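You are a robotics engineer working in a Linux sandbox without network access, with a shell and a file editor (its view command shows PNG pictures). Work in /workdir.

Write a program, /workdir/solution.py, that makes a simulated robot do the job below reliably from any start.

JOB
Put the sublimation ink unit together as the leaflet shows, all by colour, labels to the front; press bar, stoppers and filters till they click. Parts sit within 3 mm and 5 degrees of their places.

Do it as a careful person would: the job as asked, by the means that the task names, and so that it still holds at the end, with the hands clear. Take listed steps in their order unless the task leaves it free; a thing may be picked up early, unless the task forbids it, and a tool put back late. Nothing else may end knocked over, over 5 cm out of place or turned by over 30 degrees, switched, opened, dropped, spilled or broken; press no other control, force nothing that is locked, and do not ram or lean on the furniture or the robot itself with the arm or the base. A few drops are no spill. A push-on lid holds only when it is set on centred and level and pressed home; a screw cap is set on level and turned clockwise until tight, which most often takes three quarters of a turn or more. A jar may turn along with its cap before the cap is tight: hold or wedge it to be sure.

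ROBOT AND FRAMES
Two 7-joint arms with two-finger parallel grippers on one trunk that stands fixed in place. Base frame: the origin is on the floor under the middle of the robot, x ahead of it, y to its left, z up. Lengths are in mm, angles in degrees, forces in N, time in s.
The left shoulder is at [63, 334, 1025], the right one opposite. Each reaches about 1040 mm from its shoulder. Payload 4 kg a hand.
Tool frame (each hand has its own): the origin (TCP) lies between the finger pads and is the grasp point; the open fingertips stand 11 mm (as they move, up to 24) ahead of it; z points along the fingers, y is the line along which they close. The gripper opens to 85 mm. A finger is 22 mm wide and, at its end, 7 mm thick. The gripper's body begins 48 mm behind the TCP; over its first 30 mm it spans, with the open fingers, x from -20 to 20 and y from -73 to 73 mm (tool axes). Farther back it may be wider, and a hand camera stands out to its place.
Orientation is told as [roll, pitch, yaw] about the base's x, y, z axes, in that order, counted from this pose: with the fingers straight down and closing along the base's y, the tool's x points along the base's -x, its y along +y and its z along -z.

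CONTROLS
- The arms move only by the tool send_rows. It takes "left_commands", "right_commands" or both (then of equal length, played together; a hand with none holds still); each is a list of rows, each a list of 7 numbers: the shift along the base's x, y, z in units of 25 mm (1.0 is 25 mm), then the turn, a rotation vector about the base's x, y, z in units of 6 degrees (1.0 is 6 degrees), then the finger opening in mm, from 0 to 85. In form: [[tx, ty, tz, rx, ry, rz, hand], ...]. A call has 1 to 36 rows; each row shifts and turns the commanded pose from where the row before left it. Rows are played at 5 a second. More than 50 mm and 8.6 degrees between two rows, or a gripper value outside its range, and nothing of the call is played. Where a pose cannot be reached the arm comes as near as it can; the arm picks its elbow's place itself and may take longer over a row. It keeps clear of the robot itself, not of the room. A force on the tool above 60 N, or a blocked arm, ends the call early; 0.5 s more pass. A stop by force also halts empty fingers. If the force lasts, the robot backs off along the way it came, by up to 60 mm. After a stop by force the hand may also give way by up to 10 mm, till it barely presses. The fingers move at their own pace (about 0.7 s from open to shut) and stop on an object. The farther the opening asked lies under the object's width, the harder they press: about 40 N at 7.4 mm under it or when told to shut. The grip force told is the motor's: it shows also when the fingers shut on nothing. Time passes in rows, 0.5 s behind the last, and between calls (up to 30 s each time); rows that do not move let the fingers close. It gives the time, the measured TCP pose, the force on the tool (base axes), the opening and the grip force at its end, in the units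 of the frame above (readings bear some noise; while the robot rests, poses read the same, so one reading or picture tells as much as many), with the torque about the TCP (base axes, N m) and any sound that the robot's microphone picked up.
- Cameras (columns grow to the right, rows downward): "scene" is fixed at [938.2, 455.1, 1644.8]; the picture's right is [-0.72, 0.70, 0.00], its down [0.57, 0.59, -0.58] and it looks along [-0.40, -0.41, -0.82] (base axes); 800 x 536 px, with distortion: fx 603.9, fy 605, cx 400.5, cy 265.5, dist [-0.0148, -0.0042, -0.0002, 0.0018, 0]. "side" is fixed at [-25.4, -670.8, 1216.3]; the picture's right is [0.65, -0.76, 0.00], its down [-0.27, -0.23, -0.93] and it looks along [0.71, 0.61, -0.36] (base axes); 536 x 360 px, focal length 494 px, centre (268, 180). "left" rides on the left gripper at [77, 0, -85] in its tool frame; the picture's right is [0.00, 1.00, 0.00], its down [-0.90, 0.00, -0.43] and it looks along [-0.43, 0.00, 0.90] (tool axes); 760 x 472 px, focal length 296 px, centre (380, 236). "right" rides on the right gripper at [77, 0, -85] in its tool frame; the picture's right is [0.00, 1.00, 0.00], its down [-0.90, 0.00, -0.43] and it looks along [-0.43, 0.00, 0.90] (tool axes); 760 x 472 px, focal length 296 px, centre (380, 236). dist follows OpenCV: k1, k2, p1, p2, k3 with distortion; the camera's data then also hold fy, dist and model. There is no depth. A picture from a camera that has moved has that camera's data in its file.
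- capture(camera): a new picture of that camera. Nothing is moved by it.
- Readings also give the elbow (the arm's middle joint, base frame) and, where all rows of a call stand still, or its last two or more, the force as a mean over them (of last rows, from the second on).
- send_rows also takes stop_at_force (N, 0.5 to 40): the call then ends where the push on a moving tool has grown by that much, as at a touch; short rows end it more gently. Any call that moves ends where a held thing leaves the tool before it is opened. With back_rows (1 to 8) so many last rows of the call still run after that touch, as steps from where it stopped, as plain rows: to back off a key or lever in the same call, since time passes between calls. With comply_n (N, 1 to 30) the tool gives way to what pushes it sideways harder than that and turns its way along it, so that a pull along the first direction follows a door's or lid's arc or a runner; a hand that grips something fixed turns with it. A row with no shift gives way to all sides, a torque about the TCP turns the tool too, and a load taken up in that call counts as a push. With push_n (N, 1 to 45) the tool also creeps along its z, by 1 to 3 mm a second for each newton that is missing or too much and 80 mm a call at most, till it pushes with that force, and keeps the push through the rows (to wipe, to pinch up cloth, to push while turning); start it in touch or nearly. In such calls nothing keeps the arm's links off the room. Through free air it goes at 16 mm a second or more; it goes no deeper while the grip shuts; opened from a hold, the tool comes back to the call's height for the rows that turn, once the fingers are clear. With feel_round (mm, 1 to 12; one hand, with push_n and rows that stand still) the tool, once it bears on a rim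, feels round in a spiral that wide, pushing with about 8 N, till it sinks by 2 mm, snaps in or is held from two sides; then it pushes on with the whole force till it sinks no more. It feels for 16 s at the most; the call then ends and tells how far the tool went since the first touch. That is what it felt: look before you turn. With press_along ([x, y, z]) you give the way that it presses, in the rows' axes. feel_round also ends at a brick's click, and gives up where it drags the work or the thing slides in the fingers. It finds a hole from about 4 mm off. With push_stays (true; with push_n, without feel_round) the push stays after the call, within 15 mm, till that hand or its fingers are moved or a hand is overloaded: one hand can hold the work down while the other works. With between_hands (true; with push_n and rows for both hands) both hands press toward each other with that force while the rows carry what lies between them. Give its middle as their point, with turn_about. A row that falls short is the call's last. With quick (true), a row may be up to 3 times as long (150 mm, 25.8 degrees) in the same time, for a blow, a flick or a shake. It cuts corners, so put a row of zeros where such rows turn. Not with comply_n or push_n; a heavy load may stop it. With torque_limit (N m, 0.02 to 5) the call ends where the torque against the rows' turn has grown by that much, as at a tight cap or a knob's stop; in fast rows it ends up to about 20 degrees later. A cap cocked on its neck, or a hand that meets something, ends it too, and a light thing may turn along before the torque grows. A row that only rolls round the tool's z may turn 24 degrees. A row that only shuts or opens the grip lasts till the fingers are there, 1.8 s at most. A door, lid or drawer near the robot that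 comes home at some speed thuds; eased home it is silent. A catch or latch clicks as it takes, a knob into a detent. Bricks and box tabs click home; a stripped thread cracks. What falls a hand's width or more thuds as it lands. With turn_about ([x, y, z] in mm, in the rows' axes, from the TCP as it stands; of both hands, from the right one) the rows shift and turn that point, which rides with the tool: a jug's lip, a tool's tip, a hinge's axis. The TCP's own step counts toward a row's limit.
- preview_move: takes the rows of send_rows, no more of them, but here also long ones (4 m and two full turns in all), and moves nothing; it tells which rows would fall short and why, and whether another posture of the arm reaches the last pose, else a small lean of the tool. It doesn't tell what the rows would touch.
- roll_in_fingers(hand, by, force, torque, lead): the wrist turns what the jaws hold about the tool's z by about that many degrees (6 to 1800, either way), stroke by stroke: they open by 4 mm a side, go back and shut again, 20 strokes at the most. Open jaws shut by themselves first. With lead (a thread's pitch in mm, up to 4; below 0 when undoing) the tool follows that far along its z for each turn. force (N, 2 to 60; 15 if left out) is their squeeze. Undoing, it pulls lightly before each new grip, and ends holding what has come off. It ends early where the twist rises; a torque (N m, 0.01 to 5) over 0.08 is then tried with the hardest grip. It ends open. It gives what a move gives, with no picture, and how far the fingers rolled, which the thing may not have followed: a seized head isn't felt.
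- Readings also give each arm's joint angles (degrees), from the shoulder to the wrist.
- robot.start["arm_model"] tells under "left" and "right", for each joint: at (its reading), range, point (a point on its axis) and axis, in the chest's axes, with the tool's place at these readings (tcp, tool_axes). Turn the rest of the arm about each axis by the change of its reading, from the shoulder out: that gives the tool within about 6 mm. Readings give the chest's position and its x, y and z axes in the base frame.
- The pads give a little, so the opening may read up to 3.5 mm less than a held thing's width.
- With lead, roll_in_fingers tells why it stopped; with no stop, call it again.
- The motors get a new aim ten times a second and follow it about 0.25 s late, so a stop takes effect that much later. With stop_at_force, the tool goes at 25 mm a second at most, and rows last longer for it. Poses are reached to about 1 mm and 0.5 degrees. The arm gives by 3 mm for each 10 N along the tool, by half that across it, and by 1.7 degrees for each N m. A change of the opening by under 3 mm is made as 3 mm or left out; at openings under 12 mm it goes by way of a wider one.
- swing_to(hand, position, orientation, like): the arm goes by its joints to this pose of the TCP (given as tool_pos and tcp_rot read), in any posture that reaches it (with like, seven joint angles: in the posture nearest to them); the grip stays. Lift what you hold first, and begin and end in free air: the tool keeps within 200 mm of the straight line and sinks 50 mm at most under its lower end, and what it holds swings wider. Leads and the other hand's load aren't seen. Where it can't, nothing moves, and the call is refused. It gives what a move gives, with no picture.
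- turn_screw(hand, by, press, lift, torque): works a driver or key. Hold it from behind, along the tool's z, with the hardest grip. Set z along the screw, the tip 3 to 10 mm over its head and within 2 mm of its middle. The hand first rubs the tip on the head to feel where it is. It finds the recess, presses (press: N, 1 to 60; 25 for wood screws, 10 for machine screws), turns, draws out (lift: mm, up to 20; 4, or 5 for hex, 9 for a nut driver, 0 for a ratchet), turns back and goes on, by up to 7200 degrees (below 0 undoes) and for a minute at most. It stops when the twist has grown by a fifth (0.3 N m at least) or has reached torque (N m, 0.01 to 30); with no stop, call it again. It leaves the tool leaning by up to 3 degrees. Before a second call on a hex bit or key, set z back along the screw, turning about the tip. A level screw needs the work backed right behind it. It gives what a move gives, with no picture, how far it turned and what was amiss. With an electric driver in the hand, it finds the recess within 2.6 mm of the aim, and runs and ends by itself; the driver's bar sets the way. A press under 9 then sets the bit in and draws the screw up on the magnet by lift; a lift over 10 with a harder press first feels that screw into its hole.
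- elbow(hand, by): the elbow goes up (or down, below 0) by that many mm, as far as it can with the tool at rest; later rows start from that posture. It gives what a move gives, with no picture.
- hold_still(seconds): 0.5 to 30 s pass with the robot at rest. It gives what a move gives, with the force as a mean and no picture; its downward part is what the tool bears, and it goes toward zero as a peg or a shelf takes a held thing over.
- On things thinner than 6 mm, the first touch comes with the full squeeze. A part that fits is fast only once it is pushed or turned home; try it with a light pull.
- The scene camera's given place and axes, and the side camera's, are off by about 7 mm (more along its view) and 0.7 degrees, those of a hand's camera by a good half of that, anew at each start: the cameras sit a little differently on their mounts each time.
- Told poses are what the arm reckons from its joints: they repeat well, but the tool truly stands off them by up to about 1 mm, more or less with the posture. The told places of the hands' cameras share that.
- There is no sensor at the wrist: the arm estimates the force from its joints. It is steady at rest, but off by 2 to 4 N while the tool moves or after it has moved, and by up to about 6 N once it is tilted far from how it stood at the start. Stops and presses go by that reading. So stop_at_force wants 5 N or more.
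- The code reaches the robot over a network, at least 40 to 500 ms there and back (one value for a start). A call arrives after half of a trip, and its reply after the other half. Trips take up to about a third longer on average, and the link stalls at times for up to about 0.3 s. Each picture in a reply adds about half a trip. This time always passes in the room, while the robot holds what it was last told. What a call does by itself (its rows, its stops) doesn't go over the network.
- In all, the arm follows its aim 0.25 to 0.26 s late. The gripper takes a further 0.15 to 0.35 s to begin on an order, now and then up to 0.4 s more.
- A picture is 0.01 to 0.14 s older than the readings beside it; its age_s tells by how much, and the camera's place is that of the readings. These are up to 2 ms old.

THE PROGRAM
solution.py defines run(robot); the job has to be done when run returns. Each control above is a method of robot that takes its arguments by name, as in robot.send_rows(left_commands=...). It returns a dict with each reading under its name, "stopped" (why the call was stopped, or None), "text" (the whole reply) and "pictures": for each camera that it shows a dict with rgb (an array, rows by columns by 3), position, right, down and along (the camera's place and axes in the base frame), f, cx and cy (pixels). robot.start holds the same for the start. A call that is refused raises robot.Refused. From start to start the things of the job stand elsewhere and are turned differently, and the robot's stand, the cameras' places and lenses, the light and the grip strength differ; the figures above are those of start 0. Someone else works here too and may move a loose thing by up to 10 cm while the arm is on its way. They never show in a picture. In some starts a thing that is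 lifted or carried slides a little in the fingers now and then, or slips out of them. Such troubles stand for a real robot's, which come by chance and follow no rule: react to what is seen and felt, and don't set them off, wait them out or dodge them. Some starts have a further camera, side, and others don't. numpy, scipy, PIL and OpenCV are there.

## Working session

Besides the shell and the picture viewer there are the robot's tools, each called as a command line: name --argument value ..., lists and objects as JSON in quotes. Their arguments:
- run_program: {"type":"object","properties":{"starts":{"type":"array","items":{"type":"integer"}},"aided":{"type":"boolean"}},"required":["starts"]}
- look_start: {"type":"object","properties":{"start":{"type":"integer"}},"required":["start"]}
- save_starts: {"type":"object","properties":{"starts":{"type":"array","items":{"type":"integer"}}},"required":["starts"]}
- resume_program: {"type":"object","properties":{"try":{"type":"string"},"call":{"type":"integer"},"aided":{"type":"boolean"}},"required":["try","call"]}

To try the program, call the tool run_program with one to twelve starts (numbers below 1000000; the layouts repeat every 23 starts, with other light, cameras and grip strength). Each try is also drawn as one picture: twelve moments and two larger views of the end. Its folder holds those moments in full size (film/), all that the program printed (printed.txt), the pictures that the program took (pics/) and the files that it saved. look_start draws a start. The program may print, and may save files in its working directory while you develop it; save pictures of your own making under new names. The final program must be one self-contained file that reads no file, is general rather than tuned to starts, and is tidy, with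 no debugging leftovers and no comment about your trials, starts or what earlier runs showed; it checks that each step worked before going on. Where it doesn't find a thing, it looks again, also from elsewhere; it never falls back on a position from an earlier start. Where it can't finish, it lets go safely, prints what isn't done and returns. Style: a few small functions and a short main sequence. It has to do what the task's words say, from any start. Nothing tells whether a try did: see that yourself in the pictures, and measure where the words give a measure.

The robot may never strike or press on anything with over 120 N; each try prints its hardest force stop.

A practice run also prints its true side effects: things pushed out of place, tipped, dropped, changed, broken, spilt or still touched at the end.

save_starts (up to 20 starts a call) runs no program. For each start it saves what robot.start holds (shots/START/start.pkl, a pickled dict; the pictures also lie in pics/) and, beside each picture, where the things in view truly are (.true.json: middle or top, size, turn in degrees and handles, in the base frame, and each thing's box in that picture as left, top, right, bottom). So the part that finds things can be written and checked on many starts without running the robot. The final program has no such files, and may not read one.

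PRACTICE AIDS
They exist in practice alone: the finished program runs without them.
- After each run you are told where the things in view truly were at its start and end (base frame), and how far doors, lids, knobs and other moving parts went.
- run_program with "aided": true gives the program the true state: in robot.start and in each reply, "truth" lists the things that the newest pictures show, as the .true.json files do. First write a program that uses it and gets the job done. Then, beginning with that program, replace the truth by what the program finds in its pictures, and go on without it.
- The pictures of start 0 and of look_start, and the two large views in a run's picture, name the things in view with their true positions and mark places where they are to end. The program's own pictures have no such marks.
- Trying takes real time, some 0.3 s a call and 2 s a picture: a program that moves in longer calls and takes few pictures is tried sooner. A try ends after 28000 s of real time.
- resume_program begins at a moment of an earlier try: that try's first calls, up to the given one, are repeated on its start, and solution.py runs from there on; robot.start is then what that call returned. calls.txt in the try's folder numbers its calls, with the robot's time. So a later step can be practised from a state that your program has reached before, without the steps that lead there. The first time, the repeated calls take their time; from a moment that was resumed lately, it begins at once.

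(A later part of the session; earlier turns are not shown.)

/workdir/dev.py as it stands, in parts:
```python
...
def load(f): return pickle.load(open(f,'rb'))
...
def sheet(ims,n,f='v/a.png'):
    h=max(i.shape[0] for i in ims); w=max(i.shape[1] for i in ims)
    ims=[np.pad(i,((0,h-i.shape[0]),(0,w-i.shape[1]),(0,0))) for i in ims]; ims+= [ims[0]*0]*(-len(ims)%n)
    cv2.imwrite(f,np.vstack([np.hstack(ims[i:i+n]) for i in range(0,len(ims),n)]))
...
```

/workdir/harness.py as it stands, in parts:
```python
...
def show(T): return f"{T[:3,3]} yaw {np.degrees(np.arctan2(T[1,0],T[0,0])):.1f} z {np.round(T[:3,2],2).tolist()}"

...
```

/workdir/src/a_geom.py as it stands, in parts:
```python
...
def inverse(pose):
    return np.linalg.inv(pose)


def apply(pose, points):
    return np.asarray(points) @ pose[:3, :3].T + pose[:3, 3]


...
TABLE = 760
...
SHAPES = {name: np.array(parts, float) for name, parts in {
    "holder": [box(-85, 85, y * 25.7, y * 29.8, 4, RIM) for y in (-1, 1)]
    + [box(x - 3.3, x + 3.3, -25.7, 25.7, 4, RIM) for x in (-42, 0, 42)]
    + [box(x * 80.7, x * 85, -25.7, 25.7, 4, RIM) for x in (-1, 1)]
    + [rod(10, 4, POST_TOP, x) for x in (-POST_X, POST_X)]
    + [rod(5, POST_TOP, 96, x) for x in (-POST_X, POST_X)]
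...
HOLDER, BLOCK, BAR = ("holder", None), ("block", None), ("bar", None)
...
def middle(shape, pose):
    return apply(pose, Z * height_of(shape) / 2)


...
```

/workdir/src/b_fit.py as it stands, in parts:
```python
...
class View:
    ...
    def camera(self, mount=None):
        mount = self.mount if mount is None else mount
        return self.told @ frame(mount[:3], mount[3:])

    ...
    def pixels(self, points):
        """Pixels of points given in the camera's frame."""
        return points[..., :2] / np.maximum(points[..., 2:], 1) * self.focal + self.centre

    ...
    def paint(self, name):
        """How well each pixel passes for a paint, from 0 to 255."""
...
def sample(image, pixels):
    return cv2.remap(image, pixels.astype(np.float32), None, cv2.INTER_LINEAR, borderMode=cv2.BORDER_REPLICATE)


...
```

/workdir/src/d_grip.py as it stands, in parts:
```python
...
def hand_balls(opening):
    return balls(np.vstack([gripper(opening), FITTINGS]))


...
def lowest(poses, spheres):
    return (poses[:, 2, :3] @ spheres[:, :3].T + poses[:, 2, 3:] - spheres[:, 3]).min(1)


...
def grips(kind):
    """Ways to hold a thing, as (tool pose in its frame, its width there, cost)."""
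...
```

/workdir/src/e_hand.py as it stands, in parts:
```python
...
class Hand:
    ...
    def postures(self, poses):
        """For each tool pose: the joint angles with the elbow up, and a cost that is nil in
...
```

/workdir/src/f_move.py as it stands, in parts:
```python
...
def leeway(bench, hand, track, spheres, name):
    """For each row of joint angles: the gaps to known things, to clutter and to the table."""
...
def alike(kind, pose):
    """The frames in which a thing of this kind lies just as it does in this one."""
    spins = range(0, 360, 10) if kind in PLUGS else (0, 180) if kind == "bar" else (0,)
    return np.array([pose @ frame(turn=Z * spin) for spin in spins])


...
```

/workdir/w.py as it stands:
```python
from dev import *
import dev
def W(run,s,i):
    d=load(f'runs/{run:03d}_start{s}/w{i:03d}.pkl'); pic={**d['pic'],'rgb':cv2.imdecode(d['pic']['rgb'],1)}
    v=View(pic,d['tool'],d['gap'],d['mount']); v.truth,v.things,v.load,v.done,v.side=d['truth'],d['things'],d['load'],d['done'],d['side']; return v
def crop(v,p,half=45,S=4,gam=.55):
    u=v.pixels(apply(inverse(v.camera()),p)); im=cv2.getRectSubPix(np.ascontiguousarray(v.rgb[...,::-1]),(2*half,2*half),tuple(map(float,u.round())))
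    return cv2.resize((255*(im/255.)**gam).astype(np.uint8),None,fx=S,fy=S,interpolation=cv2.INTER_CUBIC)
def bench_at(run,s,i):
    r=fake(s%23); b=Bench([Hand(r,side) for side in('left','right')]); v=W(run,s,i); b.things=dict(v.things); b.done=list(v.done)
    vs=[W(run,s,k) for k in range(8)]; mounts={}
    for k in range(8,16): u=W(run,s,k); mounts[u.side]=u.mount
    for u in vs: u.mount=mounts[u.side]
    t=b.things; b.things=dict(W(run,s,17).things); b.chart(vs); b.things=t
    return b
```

View /workdir/v/a.png

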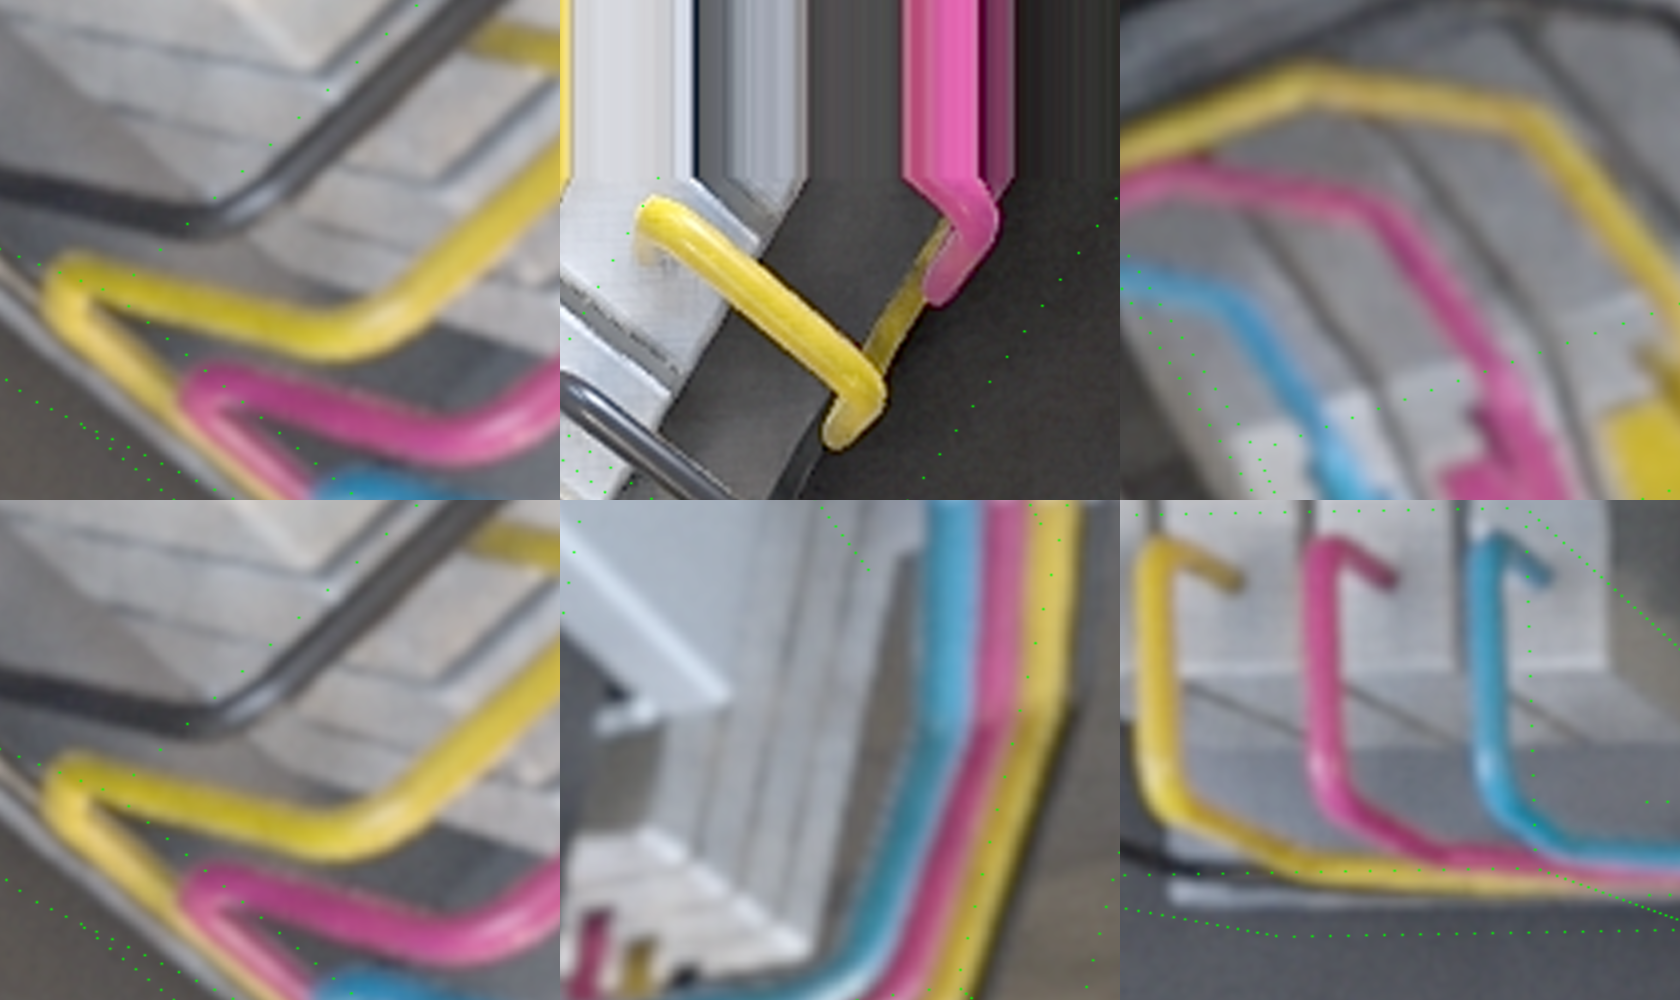

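```bash
cd /workdir; export OMP_NUM_THREADS=1 OPENBLAS_NUM_THREADS=1; python - <<'EOF'
from w import *
import glob
G=np.mgrid[60:165:1.,0:45:1.,4:60:1.].reshape(3,-1).T; tot=0; n=0
for r,s in ((18,87),(18,72)):
    for f in sorted(glob.glob(f'runs/0{r}_start{s}/w*.pkl'))[18::1]:
        d=load(f); H=d['truth'].get(HOLDER)
        pic=d['pic']; cam=np.eye(4); cam[:3]=np.array([pic[k] for k in('right','down','along','position')]).T
        e=(inverse(H)@cam)[:3,3]; q=apply(inverse(cam)@H,[135,30,30])
        if not(q[2]>20 and abs(q[0]/q[2])<1 and -.6<q[1]/q[2]<0 and np.linalg.norm(q)<300 and e[1]>-60): continue
        v=W(r,s,int(f[-7:-4])); px=v.pixels(apply(inverse(v.camera())@H,G)).reshape(105,-1,2)
        tot=tot+sample(v.paint('yellow'),px).ravel()/255; n+=1
tot/=n; print(n,tot.max()); T=tot.reshape(105,45,56)
for z in range(0,56,3):
    sl=T[:,20:,z]; i=np.unravel_index(sl.argmax(),sl.shape); print('z',z+4,'x',i[0]+60,'y',i[1]+20,sl.max().round(2),end=' | ')
print()
for y in range(0,42,3):
    sl=T[75:86,y,30:]; i=np.unravel_index(sl.argmax(),sl.shape); print('y',y,'x',i[0]+135,'z',i[1]+34,sl.max().round(2),end=' | ')
print()
for x in range(0,80,8):
    sl=T[x,25:,:30]; i=np.unravel_index(sl.argmax(),sl.shape); print('x',x+60,'y',i[0]+25,'z',i[1]+4,sl.max().round(2),end=' | ')
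EOF
```

```text
54 0.844371822803195
z 4 x 129 y 34 0.21 | z 7 x 128 y 33 0.26 | z 10 x 129 y 33 0.38 | z 13 x 127 y 34 0.46 | z 16 x 128 y 34 0.46 | z 19 x 132 y 35 0.45 | z 22 x 138 y 34 0.55 | z 25 x 138 y 35 0.64 | z 28 x 141 y 34 0.65 | z 31 x 141 y 34 0.69 | z 34 x 141 y 34 0.72 | z 37 x 141 y 34 0.73 | z 40 x 141 y 34 0.73 | z 43 x 141 y 33 0.77 | z 46 x 141 y 33 0.79 | z 49 x 142 y 32 0.81 | z 52 x 141 y 30 0.84 | z 55 x 141 y 27 0.72 | z 58 x 138 y 28 0.44 | 
y 0 x 141 z 45 0.81 | y 3 x 141 z 46 0.44 | y 6 x 137 z 52 0.15 | y 9 x 141 z 47 0.18 | y 12 x 142 z 51 0.79 | y 15 x 141 z 53 0.84 | y 18 x 141 z 53 0.84 | y 21 x 141 z 53 0.84 | y 24 x 141 z 53 0.84 | y 27 x 141 z 53 0.84 | y 30 x 141 z 52 0.84 | y 33 x 141 z 46 0.79 | y 36 x 138 z 34 0.39 | y 39 x 135 z 36 0.15 | 
x 60 y 41 z 22 0.05 | x 68 y 35 z 13 0.07 | x 76 y 34 z 11 0.1 | x 84 y 34 z 11 0.1 | x 92 y 34 z 12 0.11 | x 100 y 34 z 12 0.1 | x 108 y 34 z 12 0.12 | x 116 y 34 z 12 0.21 | x 124 y 34 z 13 0.38 | x 132 y 35 z 19 0.45 | 
```

```bash
cd /workdir; export OMP_NUM_THREADS=1 OPENBLAS_NUM_THREADS=1; grep -l "left the tool" runs/*/*.txt; grep -h -B4 "left the tool" runs/01[5-7]*/moves.txt runs/00*/log.txt runs/01[0-2]*/log.txt 2>/dev/null| sed -E 's/ +/ /g; s/ q \[.*\]//' | cut -c1-130 | head -20; for r in runs/01[5-8]*; do echo -n "$r $(grep -c ' plan ' $r/log.txt) "; done; echo; cat > k14.py <<'EOF'
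from w import *
def tilt(T): return np.degrees(np.arccos(-T[2,2]))
b=bench_at(18,69,57); n=BAR; print(show(b.things[n]))
ways=grips('bar'); starts=alike('bar',b.things[n])
for k,(g,w,c) in enumerate(ways):
    for t in starts@g:
        sp=hand_balls(w+6)
        if abs(t[2,1])<.2 and t[2,2]<.1 and lowest(t[None],sp)[0]>TABLE-.7 and k%2:
            j,c=b.hands[0].postures(t[None]); print('lean %.0f tilt %.0f'%(tilt(g),tilt(t)),c.round(1),leeway(b,b.hands[0],j,sp,n).round(1))
EOF
python k14.py
```

```text
runs/015_start1/moves.txt
runs/018_start70/moves.txt
w19 l t 185.8 p [584.3 225.4 884.7] aim-p [ 0.5 -0.3 0.4] F [ 0.5 -2.3 1.3] gap 62.5 ff 0.1 
w20 l t 186.9 p [584.5 225.2 865.7] aim-p [ 0.4 -0.3 -0.6] F [ 0.1 -0.3 -1.3] gap 62.5 ff 0.0 
w20 l t 188.6 p [584.7 225. 834.9] aim-p [ 0.2 -0.1 0.2] F [-0.2 0.4 -0.2] gap 62.5 ff 0.0 
w20 l t 190.0 p [584.6 225.1 834.9] aim-p [ 0.3 -0.2 0.2] F [-0.4 -0.1 0.2] gap 50.0 ff 24.0 
w20 l t 191.3 p [584.8 224.7 885.2] aim-p [0. 0. 0.] F [-1.3 -1. -0.3] gap 41.2 ff 0.1 {'stopped': 'stopped in row 3 (left hand): 
runs/015_start1 9 runs/015_start2 9 runs/016_start0 4 runs/016_start1 11 runs/016_start2 31 runs/017_start46 7 runs/017_start47 38 runs/017_start49 33 runs/017_start53 35 runs/018_start69 5 runs/018_start70 11 runs/018_start72 22 runs/018_start87 26 
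[765.  186.6 768.8] yaw 94.4 z [0.98, 0.08, -0.16]
lean 65 tilt 34 [inf] [[-12.6  44.   -2.8]]
lean 65 tilt 34 [inf] [[-8.9 44.  -2.9]]
lean 80 tilt 19 [inf] [[-8.  44.  -6.5]]
lean 80 tilt 19 [inf] [[-6.8 44.  -8. ]]
lean 80 tilt 19 [inf] [[-8.1  5.1 -6.6]]
lean 80 tilt 19 [inf] [[-6.9  3.1 -8.1]]
lean 90 tilt 9 [inf] [[-5.4 37.6 -4.3]]
lean 90 tilt 9 [inf] [[-5.4 20.1 -4.3]]
```

```bash
cd /workdir; export OMP_NUM_THREADS=1 OPENBLAS_NUM_THREADS=1; grep -E "(spot|inspect|sighting) black stopper" runs/01[678]*/log.txt | sed -E 's/ +/ /g; s/runs.//; s/.log.txt//; s/black stopper//' | cut -c1-100 | grep -v "018_start70.* w\(7[5-9]\|1[0-3][5-9]\|1[1-3]\)"; python - <<'EOF'
from w import *
ims=[]; n=('stopper','black')
for r,s,ii in ((18,70,(72,73,74,101,102,103,104)),):
    for i in ii:
        v=W(r,s,i); ims.append(crop(v,middle(SHAPES['stopper'],v.truth[n]),half=30,S=6,gam=.6))
sheet(ims,4)
EOF
```

```text
016_start0: w15 spot  | 0.12 err [-306.1 34.7 7.9] 90.0 | 0.12 (324 90) | 0.12 (4 121)
016_start1: w15 spot  | 0.27 err [ 0.3 -0.8 0. ] 0.5 | 0.19 (619 90) | 0.14 (7 179)
016_start1: w62 spot  | 0.29 err [0.3 0.2 0. ] 1.3 | 0.10 (618 90) | 0.09 (2 41)
016_start1: w92 spot  | 0.16 err [-0.4 0.2 0. ] 4.1 | 0.08 (236 90) | 0.06 (5 40)
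016_start1: w105 inspect  | 0.26 err [ 0.5 -0.1 0. ] 0.9 | 0.16 (5 83) | 0.15 (7 180)
016_start1: w109 inspect  | 0.17 err [1.6 0.1 0. ] 82.4 | 0.14 (128 90) | 0.11 (5 5)
016_start1: w112 inspect  | 0.15 err [2.3 7.3 0. ] 97.0 | 0.15 (129 90) | 0.14 (5 98)
016_start1: w115 inspect  | 0.17 err [-0. 0.5 0. ] 74.1 | 0.15 (2 96) | 0.08 (205 90)
016_start1: w131 spot  | 0.19 err [-2. 6.3 0. ] 89.8 | 0.09 (314 90) | 0.09 (330 90)
016_start1: w134 inspect  | 0.15 err [-126.3 -41.7 7.9] 90.0 | 0.14 (6 5) | 0.14 (129 90)
016_start1: w136 inspect  | 0.15 err [-140.2 190.7 7.9] 90.0 | 0.04 (311 90) | 0.03 (328 90)
016_start1: w138 inspect  | 0.08 err [-72.8 348.2 0. ] 96.1 | 0.07 (334 90) | 0.06 (349 76)
016_start1: w141 inspect  | 0.15 err [1.5 3.6 0. ] 174.7 | 0.14 (3 91) | 0.14 (133 90)
016_start1: w144 inspect  | 0.12 err [-71. 338.9 7.9] 90.0 | 0.05 (349 74)
016_start1: w160 spot  | 0.25 err [-0.6 -0.5 -0. ] 93.5 | 0.20 (7 91) | 0.18 (6 1)
016_start1: w163 inspect  | 0.17 err [-4.1 3. 0. ] 0.5 | 0.13 (131 90) | 0.13 (7 90)
016_start1: w166 inspect  | 0.13 err [-259.5 52.8 7.9] 90.0 | 0.12 (262 52) | 0.09 (259 5)
016_start1: w169 inspect  | 0.18 err [-117.8 -55.2 7.9] 90.0 | 0.15 (2 113) | 0.13 (5 172)
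016_start1: w172 inspect  | 0.19 err [-336.1 95.1 7.9] 90.0 | 0.16 (342 90)
016_start1: w188 spot  | 0.18 err [-1.6 6.6 0. ] 99.1 | 0.12 (2 92) | 0.12 (327 90)
016_start1: w191 inspect  | 0.16 err [-4. 4. 0.] 7.3 | 0.11 (124 90) | 0.11 (134 90)
016_start1: w193 inspect  | 0.18 err [-135.3 202.4 7.9] 90.0 | 0.15 (333 90) | 0.04 (346 90)
016_start1: w196 inspect  | 0.14 err [-185.9 221.5 7.9] 90.0 | 0.12 (197 90) | 0.09 (256 90)
016_start2: w15 spot  | 0.21 err [ 0.3 -0.3 0. ] 0.3 | 0.11 (333 90) | 0.09 (2 29)
016_start2: w83 spot  | 0.22 err [-0.1 -1.1 0. ] 1.1 | 0.15 (7 178) | 0.15 (5 83)
016_start2: w98 spot  | 0.29 err [-0.1 -1.2 0. ] 1.8 | 0.23 (7 178) | 0.14 (6 98)
016_start2: w108 inspect  | 0.23 err [-0.2 -0.9 0. ] 1.3 | 0.20 (7 179) | 0.15 (6 81)
016_start2: w112 inspect  | 0.20 err [ 2.8 -5.9 0. ] 3.6 | 0.20 (0 94) | 0.14 (5 178)
016_start2: w115 inspect  | 0.24 err [0.5 0.3 0. ] 92.4 | 0.17 (5 179) | 0.15 (6 16)
017_start46: w15 spot  | 0.19 err [-0.3 0.6 0. ] 0.7 | 0.12 (415 90) | 0.11 (336 90)
017_start46: w61 spot  | 0.24 err [-0. 0.7 0. ] 1.8 | 0.08 (2 134) | 0.07 (317 90)
017_start46: w76 spot  | 0.14 err [-20.4 -46.7 0. ] 24.2 | 0.08 (2 124) | 0.07 (7 153)
017_start46: w89 spot  | 0.20 err [0.4 1. 0. ] 3.5 | 0.15 (51 27) | 0.14 (321 90)
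017_start46: w103 spot  | 0.09 err [-2.4 -0.9 0. ] 19.3 | 0.07 (7 156) | 0.06 (5 66)
017_start47: w15 spot  | 0.29 err [-1.3 0.9 0. ] 0.6 | 0.18 (618 90) | 0.09 (7 80)
017_start47: w70 inspect  | 0.34 err [-0.9 1. 0. ] 0.7 | 0.12 (5 90) | 0.12 (7 88)
017_start47: w71 sighting  | 0.48 err [-1.5 1.4 -0.1] 1.7 moved [-0.6 0.4 -0.1] 1.0
017_start47: w72 sighting  | 0.36 err [ 0.4 -0.3 0.1] 91.0 moved [ 1.3 -2.3 0.1] 1.3
017_start49: w15 spot  | 0.23 err [-0.9 0.2 0. ] 1.2 | 0.21 (7 178) | 0.17 (6 91)
017_start49: w84 spot  | 0.20 err [-0.7 7.1 0. ] 178.8 | 0.14 (5 94) | 0.12 (294 167)
017_start49: w116 spot  | 0.25 err [-1.5 -0.1 0. ] 1.2 | 0.21 (7 178) | 0.11 (393 90)
017_start53: w15 spot  | 0.69 err [-0.9 0.2 0. ] 0.0
017_start53: w70 inspect  | 0.58 err [-0.7 -0.1 0. ] 0.0
017_start53: w71 sighting  | 0.81 err [-0. -0.2 -0.6] 0.0 moved [ 0.6 -0.1 -0.6] 0.0
018_start69: w15 spot  | 0.11 err [0. 4. 0.] 25.5 | 0.08 (4 41) | 0.07 (324 89)
018_start69: w72 spot  | 0.13 err [-305.8 154.4 12. ] 85.9 | 0.12 (415 90) | 0.09 (4 25)
018_start69: w94 spot  | 0.12 err [-0.3 4.1 0. ] 26.3 | 0.10 (4 45) | 0.09 (402 90)
018_start70: w15 spot  | 0.23 err [0.4 0. 0. ] 5.0 | 0.18 (2 8) | 0.15 (619 90)
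018_start70: w74 inspect  | 0.20 err [-4.8 -4.9 0. ] 180.0 | 0.17 (2 9) | 0.14 (4 105)
018_start70: w94 spot  | 0.12 err [-228.9 412.6 7.9] 90.0 | 0.08 (275 101) | 0.08 (4 94)
018_start70: w97 inspect  | 0.12 err [-189.4 325.1 12. ] 117.6 | 0.11 (377 90) | 0.11 (564 90)
018_start70: w100 inspect  | 0.19 err [-383.4 90.6 7.9] 90.0 | 0.16 (400 90) | 0.09 (357 146)
018_start70: w103 inspect  | 0.30 err [ 0.4 -0. 0. ] 5.8 | 0.20 (4 103) | 0.14 (3 142)
018_start70: w104 sighting  | 0.38 err [-0.4 -0.3 -0.2] 4.0 moved [-0.8 -0.3 -0.2] 1.8
018_start72: w15 spot  | 0.22 err [0.3 7.6 0. ] 178.7 | 0.21 (382 90) | 0.09 (378 176)
018_start72: w73 spot  | 0.21 err [0.9 7.5 0. ] 178.7 | 0.14 (323 164) | 0.11 (318 90)
018_start72: w87 spot  | 0.26 err [0.7 0.6 0. ] 2.6 | 0.23 (8 179) | 0.11 (204 90)
018_start72: w108 inspect  | 0.35 err [-1.1 0.3 0. ] 0.8 | 0.31 (7 179) | 0.16 (129 90)
018_start72: w109 sighting  | 0.38 err [-0.6 0.5 -0.5] 1.0 moved [ 0.5 0.3 -0.5] 0.2
018_start72: w157 sighting  | 0.46 err [-2.8 -3. -0.3] 0.0 moved [ 1.4 -2.3 -0.3] 0.0
018_start87: w15 spot  | 0.25 err [ 0.1 -0.4 -0. ] 0.0 | 0.10 (182 67) | 0.10 (140 150)
018_start87: w37 spot  | 0.24 err [-0. -0.4 -0. ] 0.1 | 0.10 (133 149) | 0.08 (146 24)
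018_start87: w83 spot  | 0.31 err [ 0.1 -0.2 -0. ] 0.9 | 0.10 (6 70) | 0.10 (165 90)
018_start87: w98 spot  | 0.29 err [-0. -0.2 -0. ] 0.1 | 0.08 (153 90) | 0.07 (152 18)
018_start87: w115 spot  | 0.30 err [-0.1 -0.2 -0. ] 0.5 | 0.11 (154 149) | 0.09 (5 70)
018_start87: w131 spot  | 0.28 err [ 0.1 -0.1 -0. ] 1.2 | 0.14 (60 90) | 0.11 (64 19)
018_start87: w166 spot  | 0.21 err [ 0.9 -1.2 -0. ] 5.3 | 0.17 (7 180) | 0.12 (8 90)
018_start87: w177 inspect  | 0.33 err [ 0.1 -0.1 0. ] 1.2 | 0.23 (7 178) | 0.13 (109 90)
018_start87: w178 sighting  | 0.34 err [ 0. -0.9 0.9] 0.3 moved [-0.1 -0.7 0.9] 0.9
018_start87: w181 sighting  | 0.63 err [-0.9 -1.7 -1.7] 0.0 moved [ 1.6 -0.7 0.3] 0.0
018_start87: w226 sighting  | 0.85 err [ 0.2 -0. -0. ] 0.0 moved [-0.7 0.4 -0. ] 0.0
```

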